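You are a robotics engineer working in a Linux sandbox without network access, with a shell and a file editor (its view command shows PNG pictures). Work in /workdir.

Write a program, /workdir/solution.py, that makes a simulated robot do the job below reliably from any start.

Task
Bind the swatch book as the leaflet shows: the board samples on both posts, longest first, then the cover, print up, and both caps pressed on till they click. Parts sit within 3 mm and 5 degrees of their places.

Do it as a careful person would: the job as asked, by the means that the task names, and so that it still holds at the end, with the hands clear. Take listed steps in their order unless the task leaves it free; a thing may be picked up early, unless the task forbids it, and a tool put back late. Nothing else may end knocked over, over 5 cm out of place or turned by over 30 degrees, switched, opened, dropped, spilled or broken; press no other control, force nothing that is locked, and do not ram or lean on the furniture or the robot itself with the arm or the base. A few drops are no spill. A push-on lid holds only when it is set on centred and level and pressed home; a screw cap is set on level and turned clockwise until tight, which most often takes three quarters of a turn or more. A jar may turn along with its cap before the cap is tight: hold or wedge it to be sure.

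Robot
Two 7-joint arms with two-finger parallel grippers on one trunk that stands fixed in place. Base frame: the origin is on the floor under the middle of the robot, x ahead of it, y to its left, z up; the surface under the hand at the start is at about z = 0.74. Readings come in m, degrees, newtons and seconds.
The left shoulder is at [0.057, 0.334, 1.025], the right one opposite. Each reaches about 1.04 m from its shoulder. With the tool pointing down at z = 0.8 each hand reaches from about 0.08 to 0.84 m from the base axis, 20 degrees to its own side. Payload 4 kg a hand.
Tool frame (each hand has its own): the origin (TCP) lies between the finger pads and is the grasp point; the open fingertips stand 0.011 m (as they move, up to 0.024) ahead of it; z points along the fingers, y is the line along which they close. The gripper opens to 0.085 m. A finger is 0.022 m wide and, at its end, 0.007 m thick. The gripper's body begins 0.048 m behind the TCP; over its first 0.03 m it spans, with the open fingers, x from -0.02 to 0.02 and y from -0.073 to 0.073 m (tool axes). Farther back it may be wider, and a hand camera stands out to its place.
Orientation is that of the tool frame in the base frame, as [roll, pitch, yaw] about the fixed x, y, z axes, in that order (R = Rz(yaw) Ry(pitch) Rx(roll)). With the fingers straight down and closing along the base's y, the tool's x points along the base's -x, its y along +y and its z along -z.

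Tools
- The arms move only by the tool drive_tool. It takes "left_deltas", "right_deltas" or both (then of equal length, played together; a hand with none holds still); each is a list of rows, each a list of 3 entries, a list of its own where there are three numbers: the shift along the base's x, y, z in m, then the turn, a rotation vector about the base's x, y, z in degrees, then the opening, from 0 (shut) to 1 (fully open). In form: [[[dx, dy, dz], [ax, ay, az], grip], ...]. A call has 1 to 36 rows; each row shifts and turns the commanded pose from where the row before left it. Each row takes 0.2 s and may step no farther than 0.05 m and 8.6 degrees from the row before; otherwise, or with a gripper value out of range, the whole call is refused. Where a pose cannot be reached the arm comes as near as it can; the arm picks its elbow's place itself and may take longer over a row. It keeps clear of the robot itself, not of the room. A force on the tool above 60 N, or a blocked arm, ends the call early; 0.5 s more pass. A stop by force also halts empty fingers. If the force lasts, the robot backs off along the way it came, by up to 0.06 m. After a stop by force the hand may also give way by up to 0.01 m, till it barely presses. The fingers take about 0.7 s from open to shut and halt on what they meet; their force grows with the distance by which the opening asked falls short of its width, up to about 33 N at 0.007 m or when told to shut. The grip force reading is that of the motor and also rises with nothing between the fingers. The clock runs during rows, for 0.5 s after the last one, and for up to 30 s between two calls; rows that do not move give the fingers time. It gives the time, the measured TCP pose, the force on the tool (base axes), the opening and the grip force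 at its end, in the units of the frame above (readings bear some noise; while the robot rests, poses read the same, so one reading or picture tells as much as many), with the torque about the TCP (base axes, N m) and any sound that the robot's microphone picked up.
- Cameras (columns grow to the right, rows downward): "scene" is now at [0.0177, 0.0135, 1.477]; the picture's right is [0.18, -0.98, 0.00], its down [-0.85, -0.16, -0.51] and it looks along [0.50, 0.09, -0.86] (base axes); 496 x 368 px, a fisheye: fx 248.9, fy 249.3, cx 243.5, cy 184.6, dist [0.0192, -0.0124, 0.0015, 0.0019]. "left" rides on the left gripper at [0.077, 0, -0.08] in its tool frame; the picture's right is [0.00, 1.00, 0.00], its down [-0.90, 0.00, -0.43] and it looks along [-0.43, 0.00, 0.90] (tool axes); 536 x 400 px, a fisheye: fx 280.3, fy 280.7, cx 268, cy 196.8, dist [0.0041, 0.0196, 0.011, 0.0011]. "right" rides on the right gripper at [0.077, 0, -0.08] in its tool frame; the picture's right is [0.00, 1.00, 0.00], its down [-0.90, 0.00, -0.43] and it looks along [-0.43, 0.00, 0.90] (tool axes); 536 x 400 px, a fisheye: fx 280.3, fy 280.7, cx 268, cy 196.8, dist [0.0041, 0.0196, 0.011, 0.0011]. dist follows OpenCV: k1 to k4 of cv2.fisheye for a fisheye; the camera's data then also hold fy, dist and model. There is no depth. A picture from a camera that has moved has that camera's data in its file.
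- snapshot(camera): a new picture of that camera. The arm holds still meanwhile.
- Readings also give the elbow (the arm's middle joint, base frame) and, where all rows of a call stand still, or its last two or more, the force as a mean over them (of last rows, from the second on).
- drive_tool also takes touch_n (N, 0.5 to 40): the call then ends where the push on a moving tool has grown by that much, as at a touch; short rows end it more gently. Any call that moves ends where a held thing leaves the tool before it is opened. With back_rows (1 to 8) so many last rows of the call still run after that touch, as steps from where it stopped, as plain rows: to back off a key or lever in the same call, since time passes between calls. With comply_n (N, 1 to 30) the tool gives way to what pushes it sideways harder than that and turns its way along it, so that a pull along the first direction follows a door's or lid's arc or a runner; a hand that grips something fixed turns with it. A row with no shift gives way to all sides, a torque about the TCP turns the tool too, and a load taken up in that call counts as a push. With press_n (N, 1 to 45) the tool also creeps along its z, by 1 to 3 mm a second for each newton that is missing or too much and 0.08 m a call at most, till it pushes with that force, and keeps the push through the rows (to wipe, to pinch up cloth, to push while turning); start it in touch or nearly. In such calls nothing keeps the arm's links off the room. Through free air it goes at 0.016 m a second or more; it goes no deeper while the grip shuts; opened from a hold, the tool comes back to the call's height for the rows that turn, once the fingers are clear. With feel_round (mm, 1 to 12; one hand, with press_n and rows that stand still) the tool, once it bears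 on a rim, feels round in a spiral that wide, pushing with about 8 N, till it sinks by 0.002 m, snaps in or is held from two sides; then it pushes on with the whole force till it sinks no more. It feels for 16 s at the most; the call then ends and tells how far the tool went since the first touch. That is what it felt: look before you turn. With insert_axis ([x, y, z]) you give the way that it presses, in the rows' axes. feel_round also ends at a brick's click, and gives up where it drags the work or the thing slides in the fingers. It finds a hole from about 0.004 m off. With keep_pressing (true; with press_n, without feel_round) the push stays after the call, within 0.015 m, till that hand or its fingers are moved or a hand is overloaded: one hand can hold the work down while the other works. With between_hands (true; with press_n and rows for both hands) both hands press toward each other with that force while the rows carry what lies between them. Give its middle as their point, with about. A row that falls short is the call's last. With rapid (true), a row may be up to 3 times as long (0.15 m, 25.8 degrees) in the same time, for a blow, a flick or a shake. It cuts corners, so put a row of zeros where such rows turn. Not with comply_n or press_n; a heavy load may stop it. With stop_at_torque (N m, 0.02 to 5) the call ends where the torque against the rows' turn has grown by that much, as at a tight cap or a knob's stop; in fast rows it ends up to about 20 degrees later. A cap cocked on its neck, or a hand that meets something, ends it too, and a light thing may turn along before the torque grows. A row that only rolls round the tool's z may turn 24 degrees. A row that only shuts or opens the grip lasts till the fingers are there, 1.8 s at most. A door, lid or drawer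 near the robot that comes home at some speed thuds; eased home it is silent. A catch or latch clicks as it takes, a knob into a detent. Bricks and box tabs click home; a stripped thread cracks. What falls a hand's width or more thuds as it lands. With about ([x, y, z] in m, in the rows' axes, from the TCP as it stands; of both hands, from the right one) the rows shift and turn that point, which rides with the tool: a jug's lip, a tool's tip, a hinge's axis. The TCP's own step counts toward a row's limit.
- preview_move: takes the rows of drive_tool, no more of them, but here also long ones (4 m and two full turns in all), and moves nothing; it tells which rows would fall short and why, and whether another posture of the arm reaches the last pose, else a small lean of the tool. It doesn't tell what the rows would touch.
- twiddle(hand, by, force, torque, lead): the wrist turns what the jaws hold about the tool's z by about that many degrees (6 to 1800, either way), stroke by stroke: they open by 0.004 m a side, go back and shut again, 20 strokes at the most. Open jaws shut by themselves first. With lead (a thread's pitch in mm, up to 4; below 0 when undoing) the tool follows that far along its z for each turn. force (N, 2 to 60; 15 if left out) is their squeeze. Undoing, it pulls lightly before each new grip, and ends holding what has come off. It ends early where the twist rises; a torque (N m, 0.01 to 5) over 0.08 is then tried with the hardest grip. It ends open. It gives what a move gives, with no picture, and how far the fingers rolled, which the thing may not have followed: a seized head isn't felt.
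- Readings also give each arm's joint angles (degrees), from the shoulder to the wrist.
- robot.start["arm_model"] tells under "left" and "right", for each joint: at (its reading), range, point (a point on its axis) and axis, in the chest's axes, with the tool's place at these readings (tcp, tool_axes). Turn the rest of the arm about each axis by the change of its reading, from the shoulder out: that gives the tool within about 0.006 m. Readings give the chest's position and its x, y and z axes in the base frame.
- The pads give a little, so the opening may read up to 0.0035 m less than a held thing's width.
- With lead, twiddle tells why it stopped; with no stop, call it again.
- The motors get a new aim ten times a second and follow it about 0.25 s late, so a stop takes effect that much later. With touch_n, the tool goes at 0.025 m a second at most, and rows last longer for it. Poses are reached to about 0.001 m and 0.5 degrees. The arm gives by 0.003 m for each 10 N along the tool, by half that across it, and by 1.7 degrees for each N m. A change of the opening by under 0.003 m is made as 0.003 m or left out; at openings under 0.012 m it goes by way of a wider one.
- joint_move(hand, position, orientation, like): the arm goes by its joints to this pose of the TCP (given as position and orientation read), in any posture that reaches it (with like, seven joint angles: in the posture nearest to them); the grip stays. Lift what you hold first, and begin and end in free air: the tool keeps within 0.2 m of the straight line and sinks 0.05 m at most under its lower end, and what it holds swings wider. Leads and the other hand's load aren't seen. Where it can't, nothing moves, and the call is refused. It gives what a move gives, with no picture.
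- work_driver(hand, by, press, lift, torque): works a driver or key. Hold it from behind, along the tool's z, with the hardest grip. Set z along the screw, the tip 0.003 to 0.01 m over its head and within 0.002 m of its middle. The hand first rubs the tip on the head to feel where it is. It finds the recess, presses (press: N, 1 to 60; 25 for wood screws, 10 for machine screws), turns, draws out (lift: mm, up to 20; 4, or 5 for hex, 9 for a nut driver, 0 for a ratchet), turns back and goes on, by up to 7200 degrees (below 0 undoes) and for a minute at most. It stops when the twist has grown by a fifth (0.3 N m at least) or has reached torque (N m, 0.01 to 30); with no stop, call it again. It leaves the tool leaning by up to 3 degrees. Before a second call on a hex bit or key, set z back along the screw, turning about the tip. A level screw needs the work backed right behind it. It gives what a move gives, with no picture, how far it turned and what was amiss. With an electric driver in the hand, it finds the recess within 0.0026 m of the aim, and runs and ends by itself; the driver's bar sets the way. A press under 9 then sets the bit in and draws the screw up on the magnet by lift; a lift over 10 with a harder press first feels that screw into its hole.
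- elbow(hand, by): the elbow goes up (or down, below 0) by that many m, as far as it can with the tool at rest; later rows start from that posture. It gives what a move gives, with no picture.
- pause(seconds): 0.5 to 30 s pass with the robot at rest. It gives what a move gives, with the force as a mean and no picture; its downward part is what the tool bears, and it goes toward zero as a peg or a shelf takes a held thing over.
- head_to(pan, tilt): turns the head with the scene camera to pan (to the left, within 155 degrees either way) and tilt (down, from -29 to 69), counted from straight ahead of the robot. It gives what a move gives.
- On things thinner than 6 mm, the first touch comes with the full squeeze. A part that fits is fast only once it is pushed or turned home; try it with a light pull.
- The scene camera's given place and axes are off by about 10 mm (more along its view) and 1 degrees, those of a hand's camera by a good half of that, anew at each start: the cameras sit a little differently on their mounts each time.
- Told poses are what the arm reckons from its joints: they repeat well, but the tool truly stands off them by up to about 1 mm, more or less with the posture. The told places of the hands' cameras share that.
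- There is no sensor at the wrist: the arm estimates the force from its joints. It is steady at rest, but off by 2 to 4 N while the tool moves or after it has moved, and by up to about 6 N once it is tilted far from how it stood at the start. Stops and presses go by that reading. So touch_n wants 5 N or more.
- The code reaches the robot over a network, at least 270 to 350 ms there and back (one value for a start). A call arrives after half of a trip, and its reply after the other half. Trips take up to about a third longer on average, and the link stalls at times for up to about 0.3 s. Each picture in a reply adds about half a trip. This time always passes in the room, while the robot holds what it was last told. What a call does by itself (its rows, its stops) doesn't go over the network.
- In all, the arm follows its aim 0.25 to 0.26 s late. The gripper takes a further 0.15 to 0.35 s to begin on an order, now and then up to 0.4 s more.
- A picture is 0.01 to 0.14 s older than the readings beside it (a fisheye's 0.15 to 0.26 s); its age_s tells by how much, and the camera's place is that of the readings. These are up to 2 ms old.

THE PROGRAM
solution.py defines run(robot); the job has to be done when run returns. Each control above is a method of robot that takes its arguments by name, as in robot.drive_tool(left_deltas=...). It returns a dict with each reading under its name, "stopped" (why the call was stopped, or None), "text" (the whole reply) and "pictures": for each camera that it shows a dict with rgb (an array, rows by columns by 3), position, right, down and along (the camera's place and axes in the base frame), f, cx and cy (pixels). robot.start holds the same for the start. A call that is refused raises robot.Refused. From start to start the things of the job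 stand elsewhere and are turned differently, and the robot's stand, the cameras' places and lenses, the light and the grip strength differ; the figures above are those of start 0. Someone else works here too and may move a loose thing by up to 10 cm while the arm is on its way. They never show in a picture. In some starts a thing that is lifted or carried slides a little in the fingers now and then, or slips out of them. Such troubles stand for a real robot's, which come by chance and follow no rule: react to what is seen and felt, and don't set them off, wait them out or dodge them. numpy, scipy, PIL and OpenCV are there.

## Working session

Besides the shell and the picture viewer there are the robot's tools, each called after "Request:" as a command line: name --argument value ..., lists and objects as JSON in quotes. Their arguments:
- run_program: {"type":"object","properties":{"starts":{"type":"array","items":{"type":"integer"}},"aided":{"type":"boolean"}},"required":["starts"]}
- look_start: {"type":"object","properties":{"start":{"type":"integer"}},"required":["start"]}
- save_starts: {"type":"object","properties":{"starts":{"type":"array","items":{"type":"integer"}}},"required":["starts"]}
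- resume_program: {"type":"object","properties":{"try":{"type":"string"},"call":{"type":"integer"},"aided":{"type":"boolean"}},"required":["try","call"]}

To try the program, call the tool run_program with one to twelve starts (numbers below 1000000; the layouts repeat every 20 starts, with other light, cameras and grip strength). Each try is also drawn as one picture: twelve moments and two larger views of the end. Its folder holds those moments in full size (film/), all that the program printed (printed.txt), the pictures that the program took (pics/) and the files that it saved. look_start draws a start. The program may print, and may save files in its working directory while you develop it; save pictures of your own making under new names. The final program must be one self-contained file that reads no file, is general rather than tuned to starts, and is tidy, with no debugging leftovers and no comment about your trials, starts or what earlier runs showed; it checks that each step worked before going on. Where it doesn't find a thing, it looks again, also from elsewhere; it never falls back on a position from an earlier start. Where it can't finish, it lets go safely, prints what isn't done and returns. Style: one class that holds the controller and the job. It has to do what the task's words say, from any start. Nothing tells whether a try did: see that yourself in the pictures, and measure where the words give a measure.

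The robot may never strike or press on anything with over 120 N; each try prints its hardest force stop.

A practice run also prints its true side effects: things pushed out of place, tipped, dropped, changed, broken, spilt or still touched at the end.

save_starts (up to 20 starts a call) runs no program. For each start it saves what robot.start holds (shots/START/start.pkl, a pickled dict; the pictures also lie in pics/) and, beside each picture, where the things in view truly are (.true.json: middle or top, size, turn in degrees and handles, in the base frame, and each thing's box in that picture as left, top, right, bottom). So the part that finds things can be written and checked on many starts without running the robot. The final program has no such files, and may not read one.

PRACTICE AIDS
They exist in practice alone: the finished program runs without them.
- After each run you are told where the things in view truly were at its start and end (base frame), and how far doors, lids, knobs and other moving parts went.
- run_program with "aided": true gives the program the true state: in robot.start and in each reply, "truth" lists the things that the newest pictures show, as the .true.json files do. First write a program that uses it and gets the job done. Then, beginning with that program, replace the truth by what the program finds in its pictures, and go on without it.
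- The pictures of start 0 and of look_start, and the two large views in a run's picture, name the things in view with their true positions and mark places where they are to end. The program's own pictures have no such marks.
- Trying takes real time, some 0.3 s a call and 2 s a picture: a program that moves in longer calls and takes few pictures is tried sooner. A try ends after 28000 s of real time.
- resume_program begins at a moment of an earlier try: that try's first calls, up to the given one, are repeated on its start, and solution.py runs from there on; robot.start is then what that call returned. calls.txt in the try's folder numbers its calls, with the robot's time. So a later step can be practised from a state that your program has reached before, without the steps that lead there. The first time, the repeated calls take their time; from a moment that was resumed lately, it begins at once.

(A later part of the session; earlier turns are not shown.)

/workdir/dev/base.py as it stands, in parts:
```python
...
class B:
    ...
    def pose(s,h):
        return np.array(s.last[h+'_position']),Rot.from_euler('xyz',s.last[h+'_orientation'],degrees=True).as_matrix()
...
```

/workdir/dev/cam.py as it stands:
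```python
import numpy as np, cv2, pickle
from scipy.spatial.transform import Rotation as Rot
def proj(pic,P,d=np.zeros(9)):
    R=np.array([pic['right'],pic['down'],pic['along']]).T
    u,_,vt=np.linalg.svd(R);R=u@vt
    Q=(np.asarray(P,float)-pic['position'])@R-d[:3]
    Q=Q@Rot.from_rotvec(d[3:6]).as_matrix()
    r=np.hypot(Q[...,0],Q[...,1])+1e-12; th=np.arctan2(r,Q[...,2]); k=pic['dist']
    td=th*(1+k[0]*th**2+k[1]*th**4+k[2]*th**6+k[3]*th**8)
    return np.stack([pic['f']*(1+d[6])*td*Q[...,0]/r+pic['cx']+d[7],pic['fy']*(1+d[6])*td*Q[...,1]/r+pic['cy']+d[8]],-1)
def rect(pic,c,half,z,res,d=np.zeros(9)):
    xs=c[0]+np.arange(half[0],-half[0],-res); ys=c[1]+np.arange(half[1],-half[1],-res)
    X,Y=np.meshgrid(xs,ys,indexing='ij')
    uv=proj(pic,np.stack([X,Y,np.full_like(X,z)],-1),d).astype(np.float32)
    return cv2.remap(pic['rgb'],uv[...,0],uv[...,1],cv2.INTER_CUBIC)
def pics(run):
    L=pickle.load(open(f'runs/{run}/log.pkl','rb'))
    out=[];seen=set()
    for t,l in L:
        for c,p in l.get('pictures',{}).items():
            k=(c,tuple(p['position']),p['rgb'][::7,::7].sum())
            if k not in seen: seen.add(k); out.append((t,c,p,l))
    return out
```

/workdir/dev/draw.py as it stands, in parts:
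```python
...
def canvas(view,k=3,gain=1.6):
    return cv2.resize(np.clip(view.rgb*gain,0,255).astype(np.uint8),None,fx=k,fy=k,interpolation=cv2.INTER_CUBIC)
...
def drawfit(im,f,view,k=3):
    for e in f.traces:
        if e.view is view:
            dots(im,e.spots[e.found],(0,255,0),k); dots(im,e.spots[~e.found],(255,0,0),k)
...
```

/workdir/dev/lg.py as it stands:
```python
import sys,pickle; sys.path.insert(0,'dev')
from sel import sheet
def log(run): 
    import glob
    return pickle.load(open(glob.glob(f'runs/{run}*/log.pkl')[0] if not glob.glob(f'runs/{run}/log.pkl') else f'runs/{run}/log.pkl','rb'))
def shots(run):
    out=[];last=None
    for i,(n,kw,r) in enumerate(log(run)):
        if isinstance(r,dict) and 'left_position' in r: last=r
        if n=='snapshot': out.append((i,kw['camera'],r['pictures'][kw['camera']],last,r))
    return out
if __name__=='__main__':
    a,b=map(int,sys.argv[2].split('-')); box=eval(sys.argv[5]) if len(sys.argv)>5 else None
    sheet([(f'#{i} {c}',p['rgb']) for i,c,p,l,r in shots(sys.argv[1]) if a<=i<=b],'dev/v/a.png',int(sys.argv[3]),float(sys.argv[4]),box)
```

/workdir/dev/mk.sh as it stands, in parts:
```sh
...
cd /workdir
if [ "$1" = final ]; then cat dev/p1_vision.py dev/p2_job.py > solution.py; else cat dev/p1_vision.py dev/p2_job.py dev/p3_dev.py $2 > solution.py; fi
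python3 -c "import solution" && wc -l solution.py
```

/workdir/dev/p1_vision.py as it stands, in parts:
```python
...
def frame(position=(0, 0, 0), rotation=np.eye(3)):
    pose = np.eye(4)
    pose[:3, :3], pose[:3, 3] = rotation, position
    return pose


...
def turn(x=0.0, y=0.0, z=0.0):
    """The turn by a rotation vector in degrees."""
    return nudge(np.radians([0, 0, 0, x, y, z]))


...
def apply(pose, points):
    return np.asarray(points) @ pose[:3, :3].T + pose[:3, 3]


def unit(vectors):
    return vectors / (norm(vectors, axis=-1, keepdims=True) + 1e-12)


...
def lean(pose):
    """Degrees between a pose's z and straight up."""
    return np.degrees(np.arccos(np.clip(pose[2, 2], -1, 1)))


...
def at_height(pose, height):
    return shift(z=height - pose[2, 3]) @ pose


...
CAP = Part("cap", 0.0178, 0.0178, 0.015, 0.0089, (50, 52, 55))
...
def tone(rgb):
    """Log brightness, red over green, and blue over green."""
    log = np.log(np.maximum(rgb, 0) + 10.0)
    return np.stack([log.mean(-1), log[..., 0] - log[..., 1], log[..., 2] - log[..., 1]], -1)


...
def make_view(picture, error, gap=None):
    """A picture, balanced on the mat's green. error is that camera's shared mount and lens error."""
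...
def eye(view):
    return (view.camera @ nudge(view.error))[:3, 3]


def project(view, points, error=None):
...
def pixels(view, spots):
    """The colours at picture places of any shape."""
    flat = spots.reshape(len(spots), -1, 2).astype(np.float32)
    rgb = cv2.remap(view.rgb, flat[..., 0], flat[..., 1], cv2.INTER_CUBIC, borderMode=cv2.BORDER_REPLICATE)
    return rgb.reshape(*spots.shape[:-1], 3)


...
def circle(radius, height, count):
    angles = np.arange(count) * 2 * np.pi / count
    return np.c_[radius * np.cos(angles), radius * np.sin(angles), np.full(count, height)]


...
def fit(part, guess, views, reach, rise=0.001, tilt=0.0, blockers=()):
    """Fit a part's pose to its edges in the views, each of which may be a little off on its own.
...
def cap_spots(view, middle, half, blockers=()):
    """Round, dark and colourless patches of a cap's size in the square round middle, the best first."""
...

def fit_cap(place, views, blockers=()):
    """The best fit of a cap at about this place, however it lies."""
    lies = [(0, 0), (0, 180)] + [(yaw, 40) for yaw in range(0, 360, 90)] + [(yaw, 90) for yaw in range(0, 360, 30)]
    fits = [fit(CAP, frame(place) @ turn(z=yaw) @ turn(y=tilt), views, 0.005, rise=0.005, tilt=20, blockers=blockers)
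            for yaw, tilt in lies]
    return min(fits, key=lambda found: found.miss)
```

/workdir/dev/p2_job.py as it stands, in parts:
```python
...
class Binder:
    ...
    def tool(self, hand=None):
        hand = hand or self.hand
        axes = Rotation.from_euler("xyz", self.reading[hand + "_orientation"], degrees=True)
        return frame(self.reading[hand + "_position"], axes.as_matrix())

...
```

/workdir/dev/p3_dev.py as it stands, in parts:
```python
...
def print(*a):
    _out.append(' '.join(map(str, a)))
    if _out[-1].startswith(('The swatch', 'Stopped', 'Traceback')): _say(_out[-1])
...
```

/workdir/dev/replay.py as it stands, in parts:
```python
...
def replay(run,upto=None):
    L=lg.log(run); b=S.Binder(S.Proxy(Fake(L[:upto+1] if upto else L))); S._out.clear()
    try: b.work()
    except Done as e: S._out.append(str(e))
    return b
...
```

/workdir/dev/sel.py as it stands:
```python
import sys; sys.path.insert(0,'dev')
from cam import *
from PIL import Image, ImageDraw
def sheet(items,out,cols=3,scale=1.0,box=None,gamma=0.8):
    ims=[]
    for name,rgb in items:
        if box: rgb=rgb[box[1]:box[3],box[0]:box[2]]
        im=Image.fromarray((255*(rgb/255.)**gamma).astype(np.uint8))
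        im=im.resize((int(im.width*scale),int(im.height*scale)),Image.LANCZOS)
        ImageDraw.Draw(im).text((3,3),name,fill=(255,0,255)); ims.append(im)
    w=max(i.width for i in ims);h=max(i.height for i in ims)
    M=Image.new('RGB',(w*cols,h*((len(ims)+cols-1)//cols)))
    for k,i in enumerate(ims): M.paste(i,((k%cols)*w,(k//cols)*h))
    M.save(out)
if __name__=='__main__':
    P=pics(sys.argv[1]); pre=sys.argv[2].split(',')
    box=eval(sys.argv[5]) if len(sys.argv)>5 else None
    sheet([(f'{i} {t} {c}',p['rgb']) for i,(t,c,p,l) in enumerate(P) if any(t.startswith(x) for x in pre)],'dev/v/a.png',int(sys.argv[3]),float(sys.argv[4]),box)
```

```bash
cd /workdir; grep -n -A400 '^> fit_cap_on (-0.028)' runs/008_start11/debug.txt | grep -v '^[0-9]*-< find' | cut -c1-230 | head -110; nproc; free -g
```

```text
398:> fit_cap_on (-0.028)
399-  #206 t375.6 l [378.9 135.3 981.2] [179.8   0.1  90. ] F[-0.6 -2.   0.3] gap 30.1 J[52, 13, 26, 105, -6, 63, -114]  
400-  #207 snapshot {'camera': 'left'} 
401-< caps_in (view) = () 
402-  #208 t379.5 l [378.1 404.4 981.1] [-180.    0.   90.] F[-0.8 -1.7  0.2] gap 30.1 J[22, 8, 40, 113, -6, 62, -70]  
403-  #209 snapshot {'camera': 'left'} 
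404-< caps_in (view) = () 
405-  #210 t382.4 l [ 400.   420.2 1020.4] [-180.    -0.1   90. ] F[-1.7 -1.5  1.1] gap 30.1 J[20, 9, 40, 104, -6, 70, -68]  
406-  #211 t385.2 r [ 381.1 -134.8  980.7] [180.    0.2  90.2] F[-0.6 -1.4 -0.5] gap 62.1 J[23, 14, -11, 104, 3, 63, 56]  
407-  #212 snapshot {'camera': 'right'} 
408-< caps_in (view) = ([567.9 -96.2 748.9]) 
409-  #213 t389.1 r [ 493.6 -182.7  839.3] [179.9  -0.3  89.8] F[-1.5 -1.5 -1.9] gap 30.1 J[13, 35, -8, 101, 6, 44, 66]  
410-  #214 snapshot {'camera': 'right'} 
411-  #215 t391.3 r [541.2 -96.  839.9] [179.9   0.2  89.8] F[-1.4 -1.1 -2.8] gap 30.1 J[23, 42, -5, 84, 5, 54, 60]  
412-  #216 snapshot {'camera': 'right'} 
413-< caps_in (view) = ([571.6 -97.1 744.9]) 
414-< inspect_cap ([567.9 -96.2 748.9]) = ([571.6, -96.5, 745.8] h179.4 l90.4, view) 
415-< caps_in (view) = ([571.3 -96.3 746.8]) 
416-  #217 preview_move  ['every row is in reach']
417-  #218 t400.1 r [542.7 -95.9 840.4] [179.6 -45.2   0.7] F[-1.9 -1.1 -2.1] gap 30.1 J[44, 38, 3, 125, -56, -32, 19]  
418-  #219 t403.3 r [543.2 -95.5 780.9] [-179.9  -45.1    0. ] F[-1.7 -0.5 -2.3] gap 30.1 J[41, 47, 0, 125, -48, -40, 9] {'touch_n': 6} 
419-  #220 t404.6 r [542.2 -96.8 779.9] [-179.9  -45.1    0. ] F[-1.3 -2.7 -1.2] gap 30.1 J[41, 47, -1, 125, -47, -40, 8]  
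420-  #221 t407.2 r [559.8 -97.1 764.9] [179.9 -44.6  -0.4] F[-3.3 -0.3 -1.8] gap 30.1 J[40, 50, 0, 122, -46, -38, 9] {'touch_n': 6} ["stopped in row 7 (right hand): the force on the tool changed by as much as was asked; the comma
421-  #222 t408.6 r [559.2 -96.6 839. ] [180.  -44.7  -0.3] F[-1.7 -1.8 -1.5] gap 30.1 J[44, 38, 6, 122, -57, -29, 20]  
422-< pick_cap ([571.6, -96.5, 745.8] h179.4 l90.4, view) = False 
423-  #223 t413.1 r [ 496.1 -182.2  840.7] [-179.8   -0.3   89.9] F[-0.5 -1.1 -1.9] gap 30.1 J[8, 36, -16, 100, 13, 46, 60]  
424-  #224 snapshot {'camera': 'right'} 
425-  #225 t415.2 r [540.8 -95.7 839.8] [-179.9    0.3   89.9] F[-0.4 -1.7 -1. ] gap 30.1 J[18, 43, -14, 84, 12, 54, 55]  
426-  #226 snapshot {'camera': 'right'} 
427-< caps_in (view) = ([571.7 -97.5 745.2]) 
428-< inspect_cap ([571.6 -96.5 745.8]) = ([571.6, -96.7, 746.2] h164.4 l90.5, view) 
429-< caps_in (view) = ([569.4 -96.2 746. ]) 
430-  #227 preview_move  ['every row is in reach']
431-  #228 t424.1 r [543.1 -98.  840.3] [179.3 -45.    0.4] F[-1.5 -1.4 -2.6] gap 30.1 J[53, 38, 16, 125, -51, -25, 11]  
432-  #229 t427.3 r [542.3 -96.9 781.3] [-179.9  -45.2    0. ] F[-2.5 -1.8 -0.1] gap 30.1 J[48, 47, 9, 125, -42, -35, 0] {'touch_n': 6} 
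433-  #230 t428.5 r [542.  -96.7 780.8] [-180.   -44.8    0.1] F[-1.8 -1.8 -0.1] gap 30.1 J[48, 47, 9, 125, -43, -34, 1]  
434-  #231 t430.8 r [559.4 -96.3 764.6] [180.  -45.2  -0.1] F[-4.6 -1.9  2.1] gap 30.1 J[46, 50, 9, 122, -41, -35, 0] {'touch_n': 6} 
435-  #232 t432.2 r [559.7 -97.2 765.2] [180.  -45.4  -0.2] F[-4.6 -1.6  3.6] gap 17.9 J[46, 50, 9, 123, -41, -35, 0]  
436-  #233 t433.8 r [560.2 -96.7 838.4] [-179.9  -45.1   -0.2] F[-0.9 -0.7 -3.4] gap 17.9 J[52, 39, 17, 123, -49, -24, 10]  
437-< pick_cap ([571.6, -96.7, 746.2] h164.4 l90.5, view) = True 
438-> turn_cap (view)
439-  #234 snapshot {'camera': 'right'} 
440-< measure_hold (view) = False [4.5, 0.4, -21.6] h-0.2 l135.6
441-  #235 preview_move  ['every row is in reach']
442-  #236 t438.9 r [ 344.8 -149.4  800.8] [-179.7  -44.9   89.9] F[-2.   0.  -2.4] gap 17.9 J[-49, 67, -62, 135, 58, 12, 39]  
443-  #237 t441.5 r [ 346.1 -149.3  775. ] [179.7 -45.1  90.3] F[-1.9 -0.5 -0.1] gap 17.9 J[-46, 67, -55, 135, 62, 6, 39] {'touch_n': 6} 
444-  #238 t443.2 r [ 346.1 -149.4  775.2] [179.7 -45.1  90.3] F[-2.  -0.5 -0.1] gap 29.6 J[-46, 67, -55, 135, 62, 6, 39]  
445-  #239 t444.8 r [ 345.2 -163.8  839.6] [179.7 -45.   90.3] F[-2.6 -0.1 -1.5] gap 29.6 J[-56, 67, -74, 135, 51, 22, 42]  
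446-< turn_cap (view) = None 
447-  #240 t447.1 r [ 422.3 -221.7  839.8] [180.    0.   89.9] F[-0.4 -0.9 -2.6] gap 29.6 J[-24, 43, -62, 115, 49, 53, 26]  
448-  #241 snapshot {'camera': 'right'} 
449-  #242 t449.3 r [ 345.8 -137.1  839.7] [179.9   0.   89.9] F[ 0.  -1.1 -2.4] gap 29.6 J[-8, 40, -61, 121, 48, 49, 7]  
450-  #243 snapshot {'camera': 'right'} 
451-< caps_in (view) = () 
452-< inspect_cap ([ 346.  -137.2  757.4]) = None 
453-  #244 t454.0 r [ 381.  -135.3  981.3] [179.9  -0.1  89.8] F[-2.  -1.  -2.5] gap 29.6 J[-19, 32, -75, 103, 32, 72, 25]  
454-  #245 snapshot {'camera': 'right'} 
455-< caps_in (view) = ([ 350.9 -140.3  750.9]) 
456-  #246 t457.9 r [ 426.4 -225.2  839. ] [-179.8    0.    90.4] F[-0.7 -0.7 -1.6] gap 29.6 J[-25, 45, -63, 114, 50, 54, 26]  
457-  #247 snapshot {'camera': 'right'} 
458-  #248 t460.1 r [ 351.5 -139.6  840.6] [-179.9    0.1   89.9] F[-0.7 -1.6 -1.9] gap 29.6 J[-9, 40, -62, 120, 48, 50, 8]  
459-  #249 snapshot {'camera': 'right'} 
460-< caps_in (view) = ([ 352.  -138.5  757. ]) 
461-< inspect_cap ([ 350.9 -140.3  750.9]) = ([352.3, -138.9, 756.3] h75.3 l89.0, view) 
462-< caps_in (view) = ([ 352.7 -138.9  756.3]) 
463-  #250 preview_move  ['every row is in reach']
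464-  #251 t467.4 r [ 351.9 -127.4  840.1] [179.6  14.9  89.8] F[ 0.2 -2.  -2.2] gap 29.6 J[9, 43, -54, 111, 47, 66, 2]  
465-  #252 t470.2 r [ 351.9 -127.7  800. ] [-179.9   15.    89.9] F[-0.8 -0.3 -0.4] gap 29.6 J[11, 48, -51, 112, 52, 62, -2] {'touch_n': 6} 
466-  #253 t471.4 r [ 353.3 -127.4  800.2] [-179.9   14.9   90.4] F[-1.1 -1.1 -0.9] gap 29.6 J[11, 48, -51, 112, 52, 62, -1]  
467-  #254 t472.6 r [ 352.  -126.9  800.4] [-179.9   14.9   89.9] F[-0.1 -1.7 -1.9] gap 29.6 J[11, 48, -51, 112, 52, 62, -2]  
468-  #255 t474.9 r [ 351.8 -133.7  775.6] [-179.9   15.    89.9] F[ 0.1 -0.3 -1.4] gap 29.6 J[12, 50, -48, 114, 55, 59, -4] {'touch_n': 6} 
469-  #256 t476.5 r [ 351.8 -133.6  775.4] [-180.    15.4   89.9] F[-0.2 -1.8 -1.5] gap 17.9 J[12, 50, -48, 114, 55, 59, -4]  
470-  #257 t478.1 r [ 351.5 -133.7  840.5] [179.8  15.3  90. ] F[ 0.8 -2.5 -3.1] gap 17.9 J[8, 43, -55, 111, 47, 66, 2]  
471-< pick_cap ([352.3, -138.9, 756.3] h75.3 l89.0, view) = True 
472-> turn_cap (view)
473-  #258 snapshot {'camera': 'right'} 
474-< measure_hold (view) = True [0.9, 0.5, -21.1] h178.7 l74.2
475-  #259 preview_move  ['every row is in reach']
476-  #260 t482.5 r [ 350.4 -227.4  795.1] [-179.8  -60.2   90.1] F[-3.3 -0.9  0. ] gap 17.9 J[-76, 96, -76, 125, 49, 43, 67]  
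477-  #261 t484.9 r [ 350.7 -227.6  771.2] [-179.9  -59.8   89.7] F[-3.5 -0.4 -0.7] gap 17.9 J[-76, 98, -72, 124, 52, 41, 68] {'touch_n': 6} 
478-  #262 t486.3 r [ 350.7 -227.6  771.4] [180.  -59.8  89.7] F[-3.5 -0.5 -0.6] gap 30.1 J[-76, 98, -72, 124, 52, 41, 68]  
479-  #263 t487.9 r [ 350.2 -245.5  839.6] [180.  -59.8  89.7] F[-2.6 -0.2 -2. ] gap 30.1 J[-78, 92, -82, 125, 43, 47, 66]  
480-< turn_cap (view) = None 
481-  #264 t490.6 r [ 427.5 -293.8  839.5] [-179.9   -0.3   90.1] F[-2.2  0.  -1.8] gap 30.1 J[-38, 47, -68, 116, 54, 57, 31]  
482-  #265 snapshot {'camera': 'right'} 
483-  #266 t492.8 r [ 351.1 -209.6  839.9] [179.9   0.2  90. ] F[-0.1 -3.3 -2.1] gap 30.1 J[-24, 41, -69, 126, 53, 51, 12]  
484-  #267 snapshot {'camera': 'right'} 
485-< caps_in (view) = ([ 351.5 -214.4  754.3]) 
486-< inspect_cap ([ 351.2 -209.8  759.8]) = ([351.7, -214.4, 754.1] h-0.0 l1.0, view) 
487-< caps_in (view) = ([ 351.9 -214.3  754.2]) 
488-  #268 preview_move  ['every row is in reach']
489-  #269 t499.8 r [ 352.2 -214.4  839.9] [180.    0.1  90. ] F[-0.8  0.7 -2.3] gap 30.1 J[-25, 41, -69, 126, 53, 51, 13]  
490-  #270 t502.4 r [ 351.  -214.7  799.3] [180.    0.1  90.1] F[-0.8 -1.  -0.9] gap 30.1 J[-20, 45, -61, 129, 61, 45, 6] {'touch_n': 6} 
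491-  #271 t503.6 r [ 352.1 -214.6  799.4] [-179.9   -0.4   90. ] F[-0.3 -1.5 -1.7] gap 30.1 J[-21, 45, -61, 129, 61, 45, 7]  
492-  #272 t505.9 r [ 351.4 -214.5  774.6] [-179.9    0.1   90. ] F[-0.3 -1.8 -0.4] gap 30.1 J[-17, 48, -57, 130, 67, 42, 1] {'touch_n': 6} 
493-  #273 t507.6 r [ 351.5 -214.5  774.8] [-180.     0.1   90. ] F[-0.3 -1.8 -0.3] gap 17.9 J[-17, 48, -57, 130, 67, 42, 1]  
494-  #274 t509.2 r [ 350.8 -213.9  840. ] [-180.     0.1   90. ] F[-1.4 -2.1 -3.7] gap 17.9 J[-25, 40, -68, 126, 52, 50, 13]  
495-< pick_cap ([351.7, -214.4, 754.1] h-0.0 l1.0, view) = True 
496-  #275 t512.8 r [385.6 140.1 838.9] [-179.8    0.2   90.5] F[-1.  -1.  -1.4] gap 17.9 J[30, 60, -57, 74, 49, 72, 3]  
497-  #276 snapshot {'camera': 'right'} 
498-< measure_hold (view) = True [0.1, 0.5, -21.2] h90.0 l0.2
500-  #277 t515.4 r [448.2 199.2 845.6] [179.8  -0.4  90. ] F[-2.  -2.3 -1. ] gap 17.9 J[37, 67, -54, 49, 49, 81, 15]  
501-  #278 snapshot {'camera': 'right'} 
502-< measure_hold (view) = True [-0.3, 0.5, -20.6] h90.0 l1.0
503-< confirm_book (view) = True [449.4, 173.4, 747.9] h-90.5 l0.0
504-  #279 t517.2 r [449.6 201.  836.3] [-179.6   -0.8   89.5] F[-0.8 -0.8 -1.3] gap 17.9 J[36, 68, -56, 49, 50, 81, 14]  
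505-< line_up ([-28.0, 0.0, 67.5] h0.0 l0.0) = True [449.4, 173.4, 747.9] h-90.5 l0.0
506-  #280 t519.4 r [449.6 201.3 824.1] [-179.6   -0.8   89.5] F[-1.3 -1.1  0. ] gap 17.9 J[36, 69, -55, 50, 50, 80, 14] {'touch_n': 6} 
507-  #281 t521.0 r [449.7 201.3 823.9] [-179.6   -0.8   89.5] F[-1.1 -1.1 -0.9] gap 30.1 J[36, 69, -55, 50, 50, 80, 14]  
508-  #282 t522.5 r [450.2 200.3 844.1] [-179.6   -0.8   89.5] F[-0.9 -1.3 -1.9] gap 30.1 J[36, 67, -55, 48, 49, 81, 15]  
2
               total        used        free      shared  buff/cache   available
Mem:               3           0           3           0           0           3
Swap:              0           0           0
```

```bash
cd /workdir; cat runs/008_start11/printed.txt | tail -20; python3 - <<'E'
import sys; sys.path.insert(0,'dev')
import lg
for r in ('008_start11','008_start1'):
    L=lg.log(r)
    for i in range(len(L)-1,0,-1):
        if isinstance(L[i][2],dict) and L[i][2].get('truth'):
            for t in L[i][2]['truth']: print(t)
            break
E
```

```text
The swatch book is bound.
{'name': 'honeycomb board sample', 'centre': [0.449, 0.1, 0.761], 'size': [0.232, 0.052, 0.01], 'yaw': -91.0, 'tilt': 0, 'foot_top_z': [0.756, 0.766]}
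{'name': 'double wall board sample', 'centre': [0.45, 0.111, 0.769], 'size': [0.208, 0.052, 0.007], 'yaw': -90.0, 'tilt': 0, 'foot_top_z': [0.766, 0.773]}
{'name': 'foam board sample', 'centre': [0.45, 0.124, 0.775], 'size': [0.184, 0.052, 0.005], 'yaw': -91.0, 'tilt': 0, 'foot_top_z': [0.773, 0.778]}
{'name': 'red flute board sample', 'centre': [0.45, 0.136, 0.78], 'size': [0.16, 0.052, 0.004], 'yaw': -91.0, 'tilt': 0, 'foot_top_z': [0.778, 0.782]}
{'name': 'grey chip board sample', 'centre': [0.45, 0.148, 0.783], 'size': [0.136, 0.052, 0.004], 'yaw': -90.0, 'tilt': 0, 'foot_top_z': [0.781, 0.785]}
{'name': 'gold foil board sample', 'centre': [0.45, 0.16, 0.787], 'size': [0.112, 0.052, 0.004], 'yaw': -90.0, 'tilt': 0, 'foot_top_z': [0.785, 0.789]}
{'name': 'swatch book cover', 'centre': [0.45, 0.173, 0.792], 'size': [0.084, 0.052, 0.005], 'yaw': -90.0, 'tilt': 0, 'foot_top_z': [0.789, 0.794]}
{'name': 'post cap', 'centre': [0.449, 0.146, 0.804], 'size': [0.018, 0.018, 0.015], 'yaw': 89.0, 'tilt': 0, 'foot_top_z': [0.796, 0.811]}
{'name': 'post cap', 'centre': [0.45, 0.202, 0.804], 'size': [0.018, 0.018, 0.015], 'yaw': -58.0, 'tilt': 0, 'foot_top_z': [0.796, 0.811]}
{'name': 'swatch book back', 'centre': [0.449, 0.1, 0.777], 'size': [0.24, 0.058, 0.057], 'yaw': -91.0, 'tilt': 0, 'foot_top_z': [0.748, 0.805]}
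{'name': 'swatch work board', 'centre': [0.397, 0.1, 0.748], 'size': [0.76, 0.32, 0.016], 'yaw': -90.0, 'tilt': 0, 'foot_top_z': [0.74, 0.756]}
{'name': 'honeycomb board sample', 'centre': [0.447, 0.0, 0.761], 'size': [0.232, 0.052, 0.01], 'yaw': -89.0, 'tilt': 0, 'foot_top_z': [0.756, 0.766]}
{'name': 'double wall board sample', 'centre': [0.446, 0.012, 0.769], 'size': [0.208, 0.052, 0.007], 'yaw': -90.0, 'tilt': 0, 'foot_top_z': [0.766, 0.773]}
{'name': 'foam board sample', 'centre': [0.445, 0.025, 0.775], 'size': [0.184, 0.052, 0.005], 'yaw': -90.0, 'tilt': 0, 'foot_top_z': [0.773, 0.778]}
{'name': 'red flute board sample', 'centre': [0.445, 0.037, 0.78], 'size': [0.16, 0.052, 0.004], 'yaw': -90.0, 'tilt': 0, 'foot_top_z': [0.778, 0.782]}
{'name': 'grey chip board sample', 'centre': [0.446, 0.048, 0.783], 'size': [0.136, 0.052, 0.004], 'yaw': -89.0, 'tilt': 0, 'foot_top_z': [0.781, 0.785]}
{'name': 'gold foil board sample', 'centre': [0.446, 0.061, 0.787], 'size': [0.112, 0.052, 0.004], 'yaw': -90.0, 'tilt': 0, 'foot_top_z': [0.785, 0.789]}
{'name': 'swatch book cover', 'centre': [0.446, 0.075, 0.792], 'size': [0.084, 0.052, 0.005], 'yaw': -90.0, 'tilt': 0, 'foot_top_z': [0.789, 0.794]}
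{'name': 'post cap', 'centre': [0.446, 0.046, 0.804], 'size': [0.018, 0.018, 0.015], 'yaw': -128.0, 'tilt': 0, 'foot_top_z': [0.796, 0.811]}
{'name': 'post cap', 'centre': [0.446, 0.102, 0.804], 'size': [0.018, 0.018, 0.015], 'yaw': 78.0, 'tilt': 0, 'foot_top_z': [0.796, 0.811]}
{'name': 'yellow t-shirt', 'centre': [0.452, 0.709, 0.77], 'corners': [[0.367, 0.686, 0.781], [0.524, 0.605, 0.742], [0.545, 0.759, 0.741], [0.37, 0.794, 0.745]], 'top_z': 0.844, 'own_corners': [[0.421, 0.696, 0.751], [0.446, 0.692, 0.741], [0.511, 0.624, 0.741], [0.428, 0.809, 0.742]], 'lies_open': 0.22, 'neck': [0.497, 0.726, 0.742]}
```

```bash
cd /workdir; cat dev/sel.py; cat > dev/tc1.py <<'E'
import sys; sys.path.insert(0,'dev'); sys.path.insert(0,'.')
import pickle, numpy as np, lg, replay as R, solution as S
from sel import sheet
out=[]
for run,ids in (('008_start6',(226,228,240,246,292)),('008_start11',(216,243,241))):
    L=lg.log(run)
    for i in ids:
        r=L[i][2]; cam=L[i][1]['camera']; p=r['pictures'][cam]
        v=S.make_view(p,np.zeros(9),0.03)
        caps=[t for t in r['truth'] if t['name']=='post cap']
        c=min(caps,key=lambda t:np.linalg.norm(np.array(t['centre'][:2])-v.tool[:2,3]))
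        uv=S.project(v,np.array(c['centre'])).astype(int)
        x,y=uv; im=np.pad(p['rgb'],((60,60),(60,60),(0,0)))[y:y+120,x:x+120]
        print(run,i,c['centre'],c['tilt'],uv, v.rgb[y,x])
        out.append((f'{run[4:]} {i}',im))
sheet(out,'dev/v/a.png',4,3,None)
E
python3 dev/tc1.py
```

```text
import sys; sys.path.insert(0,'dev')
from cam import *
from PIL import Image, ImageDraw
def sheet(items,out,cols=3,scale=1.0,box=None,gamma=0.8):
    ims=[]
    for name,rgb in items:
        if box: rgb=rgb[box[1]:box[3],box[0]:box[2]]
        im=Image.fromarray((255*(rgb/255.)**gamma).astype(np.uint8))
        im=im.resize((int(im.width*scale),int(im.height*scale)),Image.LANCZOS)
        ImageDraw.Draw(im).text((3,3),name,fill=(255,0,255)); ims.append(im)
    w=max(i.width for i in ims);h=max(i.height for i in ims)
    M=Image.new('RGB',(w*cols,h*((len(ims)+cols-1)//cols)))
    for k,i in enumerate(ims): M.paste(i,((k%cols)*w,(k//cols)*h))
    M.save(out)
if __name__=='__main__':
    P=pics(sys.argv[1]); pre=sys.argv[2].split(',')
    box=eval(sys.argv[5]) if len(sys.argv)>5 else None
    sheet([(f'{i} {t} {c}',p['rgb']) for i,(t,c,p,l) in enumerate(P) if any(t.startswith(x) for x in pre)],'dev/v/a.png',int(sys.argv[3]),float(sys.argv[4]),box)
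008_start6 226 [0.256, 0.201, 0.747] 180 [145  67] [31.6 32.2 34.2]
008_start6 228 [0.256, 0.201, 0.747] 180 [266 190] [53.2 54.6 57.5]
008_start6 240 [0.256, 0.201, 0.747] 180 [257 186] [52.8 55.1 57.2]
008_start6 246 [0.256, 0.201, 0.747] 180 [262 192] [53.5 54.8 57. ]
008_start6 292 [0.394, 0.198, 0.757] 90 [268 200] [34.6 37.5 38.2]
008_start11 216 [0.571, -0.096, 0.749] 90 [312 191] [39.3 40.9 41.8]
008_start11 243 [0.352, -0.139, 0.757] 90 [277 199] [28.3 33.6 33.6]
008_start11 241 [0.352, -0.139, 0.757] 90 [148  69] [35.9 36.5 37.4]
```

View /workdir/dev/v/a.png

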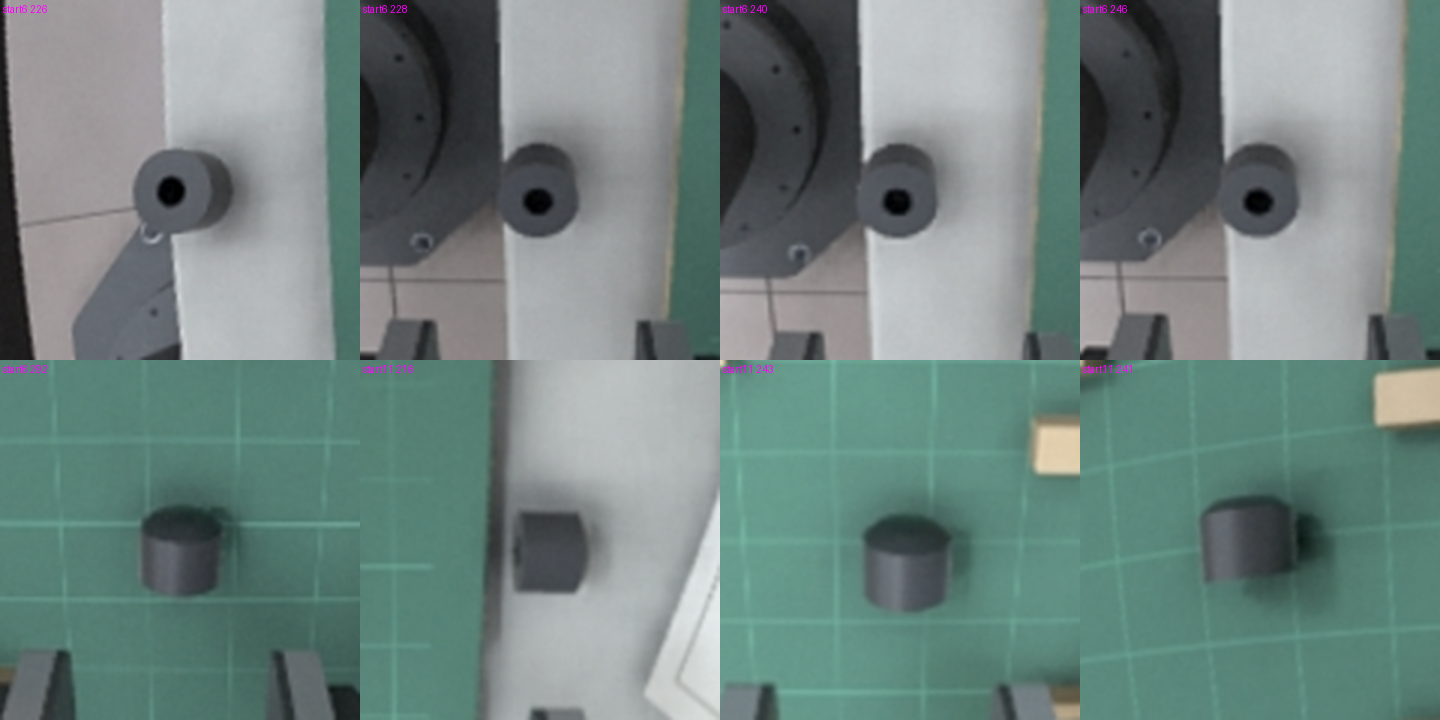

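```bash
cd /workdir; cat > dev/capdata.py <<'E'
import sys; sys.path.insert(0,'dev'); sys.path.insert(0,'.')
import pickle, numpy as np, lg, replay as R, solution as S
# store per run: camera errors, mat
for run in sys.argv[1:]:
    L=lg.log(run)
    dbg=open(f'runs/{run}/debug.txt').read().split('\n')
    first=[i for i,l in enumerate(dbg) if l.startswith('> bind')][0]
    n=int([l for l in dbg[:first] if l.startswith('  #')][-1].split()[0][1:])
    b=R.replay(run,n+1)
    pickle.dump((b.errors,b.mat),open(f'runs/{run}/cal.pkl','wb')); print(run,n,b.errors['left'][:3]*1e3)
E
python3 dev/capdata.py 008_start6 008_start11 008_start1
cat > dev/tc2.py <<'E'
import sys; sys.path.insert(0,'dev')
import pickle, numpy as np, lg, p1_vision as S
np.set_printoptions(precision=1,suppress=True)
from draw import *
out=[]
for run,ids in (('008_start6',(226,228,240,246,292)),('008_start11',(216,243,241))):
    L=lg.log(run); err,mat=pickle.load(open(f'runs/{run}/cal.pkl','rb'))
    for i in ids:
        r=L[i][2]; cam=L[i][1]['camera']; p=r['pictures'][cam]
        v=S.make_view(p,err[cam],0.03)
        caps=[t for t in r['truth'] if t['name']=='post cap']
        c=min(caps,key=lambda t:np.linalg.norm(np.array(t['centre'][:2])-v.tool[:2,3]))
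        C=np.array(c['centre'])
        sp=S.cap_spots(v,S.at_height(mat,mat[2,3]+0.0155)[:3,3],0.5)
        d=[np.linalg.norm((s-C)[:2]) for s in sp]
        s=sp[np.argmin(d)] if sp and min(d)<0.02 else C
        f=S.fit_cap(s,[v])
        print(run,i,len(sp),np.round(np.array(d)*1e3),(f.pose[:3,3]-C)*1e3,round(S.lean(f.pose)),f'e{f.edges:.2f} r{f.rims:.2f} s{f.seen:.2f} m{f.miss:.2f}')
        im=canvas(v,4); drawfit(im,f,v,4); x,y=(S.project(v,C)*4).astype(int)
        out.append((str(i),im[max(y-150,0):y+150,x-150:x+150]))
sheet(out,'dev/v/a.png',4,1,None)
E
python3 dev/tc2.py
```

```text
008_start6 34 [ 2.6 -0.7 -0.8]
008_start11 34 [ 1.5 -0.8 12.5]
008_start1 34 [ -2.4  -4.9 -12.1]
008_start6 226 8 [310.   6. 222. 400.  27. 122. 136.  62.] [1.3 0.1 0.6] 180 e0.94 r1.00 s1.00 m0.16
008_start6 228 8 [  5. 220. 299.  78. 230. 265. 254. 137.] [0.7 0.4 0.1] 179 e0.81 r0.96 s1.00 m0.31
008_start6 240 8 [  7. 297.  75. 222. 224. 272. 134.  82.] [0.5 0.6 2.5] 1 e0.75 r0.56 s1.00 m0.47
008_start6 246 8 [  7. 296. 222.  79. 230. 138.  83. 271.] [0.4 0.7 0.1] 179 e0.79 r0.95 s1.00 m0.34
008_start6 292 8 [  4. 126.  93. 303. 414.  86. 410. 109.] [ 1.5  0.4 -1.2] 87 e0.79 r0.94 s1.00 m0.47
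008_start11 216 8 [  7. 112. 105.  81. 142. 145. 260. 376.] [ 0.6 -1.1 -4.1] 90 e1.00 r0.00 s1.00 m0.20
008_start11 243 8 [  3. 346. 218. 461. 195. 365. 142. 156.] [-0.3 -1.3 -2.9] 89 e0.81 r0.94 s1.00 m0.43
008_start11 241 6 [  1. 155. 250. 168. 376. 244.] [ 1.  -0.3  0.1] 87 e0.98 r0.00 s1.00 m0.21
```

View /workdir/dev/v/a.png

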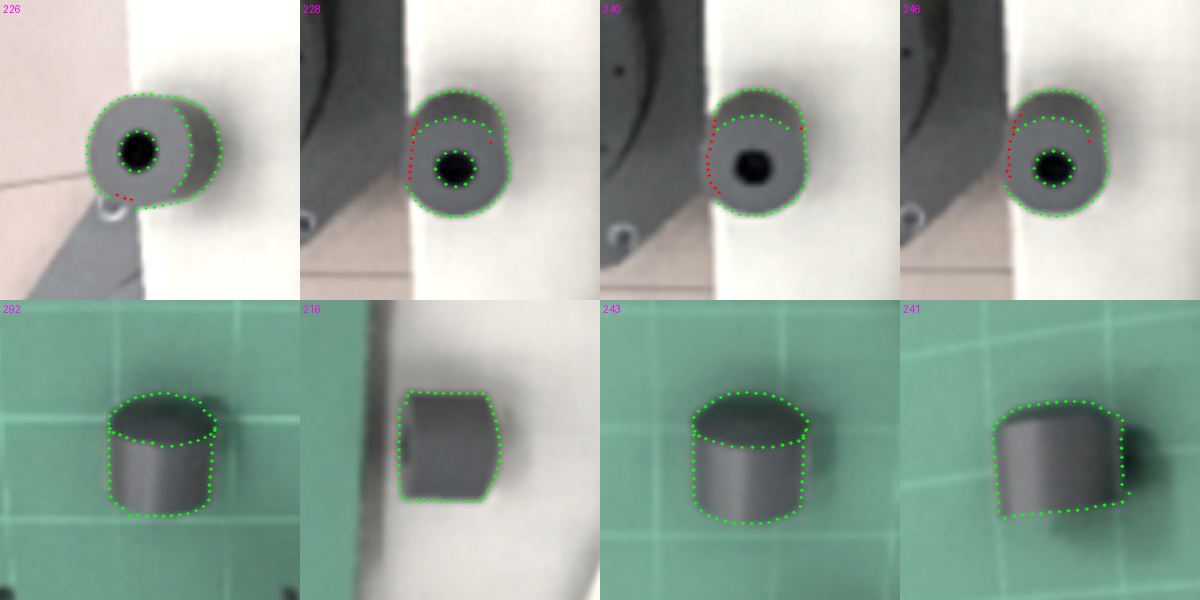

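```bash
cd /workdir; python3 - <<'E'
s=open('dev/p1_vision.py').read()
a=s.index('def fit_cap(')
s=s[:a]+'''def bore_showing(pose, view):
    """How much darker the middle of the cap's end toward the camera is than the ring round it."""
    facing = unit(apply(inv(pose), eye(view)))[2]
    if abs(facing) < 0.6:
        return 0.0
    middle, ring = (tone(pixels(view, project(view, apply(pose, circle(radius, np.sign(facing) * height, 12)))))[:, 0]
                    for radius, height in ((0.0015, CAP.thickness / 2), (0.0055, CAP.thickness / 2 - 0.0005)))
    return np.sign(facing) * (np.percentile(ring, 25) - np.median(middle) - 0.3)


def fit_cap(place, views, blockers=()):
    """The best fit of a cap at about this place, however it lies."""
    def doubt(found):
        return found.miss + sum(np.clip(bore_showing(found.pose, view), 0, 0.3) for view in views)

    lies = [(0, 0), (0, 180)] + [(yaw, 40) for yaw in range(0, 360, 90)] + [(yaw, 90) for yaw in range(0, 360, 30)]
    fits = []
    for reach, tried in ((0.005, lies[:2] + lies[6::3]), (0.003, lies)):
        fits += [fit(CAP, frame(place) @ turn(z=yaw) @ turn(y=tilt), views, reach, rise=0.005, tilt=20, blockers=blockers)
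                 for yaw, tilt in tried]
        best = min(fits, key=doubt)
        place = best.pose[:3, 3]
        if best.edges < 0.5:
            break
    return best
'''
open('dev/p1_vision.py','w').write(s)
E
cat > dev/tc3.py <<'E'
import sys,time; sys.path.insert(0,'dev')
import pickle, numpy as np, lg, p1_vision as S
np.set_printoptions(precision=1,suppress=True)
T=[];F=[]
for run in sys.argv[1:]:
    L=lg.log(run); err,mat=pickle.load(open(f'runs/{run}/cal.pkl','rb'))
    for i,cam,p,last,r in lg.shots(run):
        if cam=='scene' or (i>35 and i<170 and i%5): continue
        v=S.make_view(p,err[cam],last[cam+'_finger_gap'])
        caps=[t for t in r['truth'] if t['name']=='post cap']
        for s in S.cap_spots(v,S.at_height(mat,mat[2,3]+0.0155)[:3,3],0.5):
            if S.apply(S.inv(mat),s)[1]<0.23 and S.unit(S.eye(v)-s)[2]>0.55:
                t0=time.time(); f=S.fit_cap(s,[v]); dt=time.time()-t0
                d=[np.linalg.norm(f.pose[:2,3]-c['centre'][:2]) for c in caps]
                D=np.linalg.norm(S.eye(v)-s)
                if d and min(d)<0.012:
                    c=caps[np.argmin(d)]
                    if c['centre'][2]<0.77:
                        T.append((f.edges,f.seen)); 
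                        if f.edges<0.86 or abs(S.lean(f.pose)-c['tilt'])>15: print('T',run,i,f'D{D:.2f} e{f.edges:.2f} r{f.rims:.2f} s{f.seen:.2f} m{f.miss:.2f} lean {S.lean(f.pose):.0f}/{c["tilt"]} b{S.bore_showing(f.pose,v):.2f} {dt:.2f}s')
                elif f.seen>0.6:
                    F.append(f.edges)
                    if f.edges>0.68: print('F',run,i,f'D{D:.2f} e{f.edges:.2f} r{f.rims:.2f} s{f.seen:.2f} m{f.miss:.2f}',f.pose[:3,3]*1e3)
print(len(T),len(F))
E
time python3 dev/tc3.py 008_start6 008_start11 008_start1 | tail -70
```

```text
T 008_start6 22 D0.35 e0.83 r0.00 s1.00 m0.39 lean 30/180 b-1.15 0.32s
F 008_start6 155 D0.21 e0.77 r0.00 s1.00 m0.52 [475.1 210.7 758.4]
T 008_start6 171 D0.23 e0.65 r0.50 s1.00 m0.60 lean 28/180 b-0.97 0.32s
F 008_start6 173 D0.17 e0.77 r0.00 s1.00 m0.55 [480.2 214.2 753. ]
T 008_start6 181 D0.23 e0.67 r0.50 s1.00 m0.58 lean 27/180 b-1.05 0.33s
T 008_start6 205 D0.23 e0.67 r0.44 s1.00 m0.60 lean 28/180 b-1.00 0.33s
F 008_start6 224 D0.33 e0.83 r0.62 s1.00 m0.55 [512.8 132.6 759. ]
F 008_start6 226 D0.22 e0.81 r0.00 s1.00 m0.49 [474.1 210.4 760.6]
T 008_start6 228 D0.18 e0.81 r0.96 s1.00 m0.31 lean 179/180 b-1.35 0.33s
F 008_start6 236 D0.38 e0.71 r0.00 s1.00 m0.58 [494.3 166.1 755.3]
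F 008_start6 238 D0.22 e0.79 r0.00 s1.00 m0.50 [476.  210.2 758.1]
T 008_start6 240 D0.18 e0.77 r0.95 s1.00 m0.40 lean 179/180 b-1.43 0.27s
F 008_start6 242 D0.40 e0.83 r0.00 s1.00 m0.39 [493.1 118.1 755.9]
F 008_start6 242 D0.37 e0.77 r0.00 s1.00 m0.49 [518.3 212.9 755.2]
F 008_start6 242 D0.37 e0.79 r0.00 s1.00 m0.46 [481.3 212.9 754.8]
F 008_start6 244 D0.28 e0.68 r0.00 s0.85 m0.70 [555.3 126.2 755.1]
F 008_start6 244 D0.22 e0.81 r0.00 s1.00 m0.48 [475.3 210.5 759.3]
T 008_start6 246 D0.18 e0.79 r0.96 s1.00 m0.34 lean 179/180 b-1.46 0.28s
F 008_start6 249 D0.56 e0.75 r0.94 s1.00 m0.50 [496.4 202.3 759.8]
F 008_start6 254 D0.22 e0.81 r0.00 s1.00 m0.46 [474.9 210.6 759.7]
F 008_start6 271 D0.16 e0.71 r0.00 s1.00 m0.59 [247.  267.3 757.4]
T 008_start6 292 D0.19 e0.79 r0.94 s1.00 m0.47 lean 87/90 b0.00 0.28s
F 008_start6 294 D0.33 e0.83 r0.38 s1.00 m0.53 [510.2 135.7 771.3]
F 008_start6 324 D0.17 e0.71 r0.00 s1.00 m0.56 [482.3 211.8 746.4]
F 008_start6 337 D0.19 e0.71 r0.00 s1.00 m0.55 [484.1 218.8 773.2]
F 008_start6 352 D0.20 e0.73 r0.25 s1.00 m0.70 [500.  185.6 779.3]
F 008_start6 352 D0.18 e0.73 r0.00 s1.00 m0.60 [483.4 213.2 756.4]
F 008_start11 11 D0.46 e0.73 r0.31 s0.68 m0.60 [481.  249.9 756. ]
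F 008_start11 85 D0.12 e0.69 r0.00 s1.00 m0.61 [471.2 208.5 740.4]
F 008_start11 172 D0.16 e0.73 r0.00 s1.00 m0.64 [429.4 212.9 754.4]
F 008_start11 207 D0.31 e0.71 r0.75 s1.00 m0.52 [464.7 130.9 753.9]
T 008_start11 216 D0.17 e1.00 r0.00 s1.00 m0.15 lean 72/90 b0.00 0.30s
T 008_start11 243 D0.17 e0.81 r0.94 s1.00 m0.43 lean 89/90 b0.00 0.32s
T 008_start11 247 D0.17 e0.85 r0.00 s1.00 m0.32 lean 88/90 b0.00 0.31s
F 008_start11 294 D0.19 e0.71 r0.38 s1.00 m0.71 [451.4 185.5 778.2]
F 008_start11 294 D0.17 e0.69 r0.00 s1.00 m0.59 [431.9 215.9 765.9]
F 008_start1 11 D0.45 e0.76 r0.00 s0.71 m0.53 [621.5 101.9 754. ]
T 008_start1 130 D0.19 e0.81 r0.56 s1.00 m0.41 lean 1/0 b-0.62 0.33s
F 008_start1 140 D0.18 e0.71 r0.00 s1.00 m0.61 [465.  112.5 754.8]
T 008_start1 150 D0.17 e0.71 r0.50 s1.00 m0.53 lean 1/0 b-0.44 0.32s
T 008_start1 170 D0.17 e0.65 r0.50 s1.00 m0.56 lean 1/0 b-0.50 0.35s
T 008_start1 179 D0.17 e0.77 r0.56 s1.00 m0.43 lean 2/0 b-0.47 0.31s
F 008_start1 184 D0.14 e0.73 r0.00 s1.00 m0.58 [426.2 109.5 749.4]
F 008_start1 194 D0.21 e0.78 r0.88 s0.81 m0.55 [426.8  30.  761.2]
F 008_start1 222 D0.33 e0.77 r0.50 s1.00 m0.52 [459.2  31.9 760.2]
F 008_start1 225 D0.52 e0.77 r0.69 s1.00 m0.53 [456.8 -15.8 757.9]
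F 008_start1 243 D0.18 e0.73 r0.00 s1.00 m0.50 [426.3 115.1 765.9]
F 008_start1 243 D0.18 e0.71 r0.00 s1.00 m0.59 [463.5 115.  765.4]
F 008_start1 249 D0.18 e0.73 r0.00 s1.00 m0.54 [465.  111.5 754.8]
F 008_start1 249 D0.18 e0.75 r0.00 s1.00 m0.56 [426.1 112.7 757.3]
F 008_start1 258 D0.18 e0.71 r0.00 s1.00 m0.60 [467.4 112.2 754.4]
F 008_start1 258 D0.18 e0.69 r0.00 s1.00 m0.60 [427.5 115.6 761.6]
105 389
real	3m8.872s
user	3m3.202s
sys	0m4.742s
```

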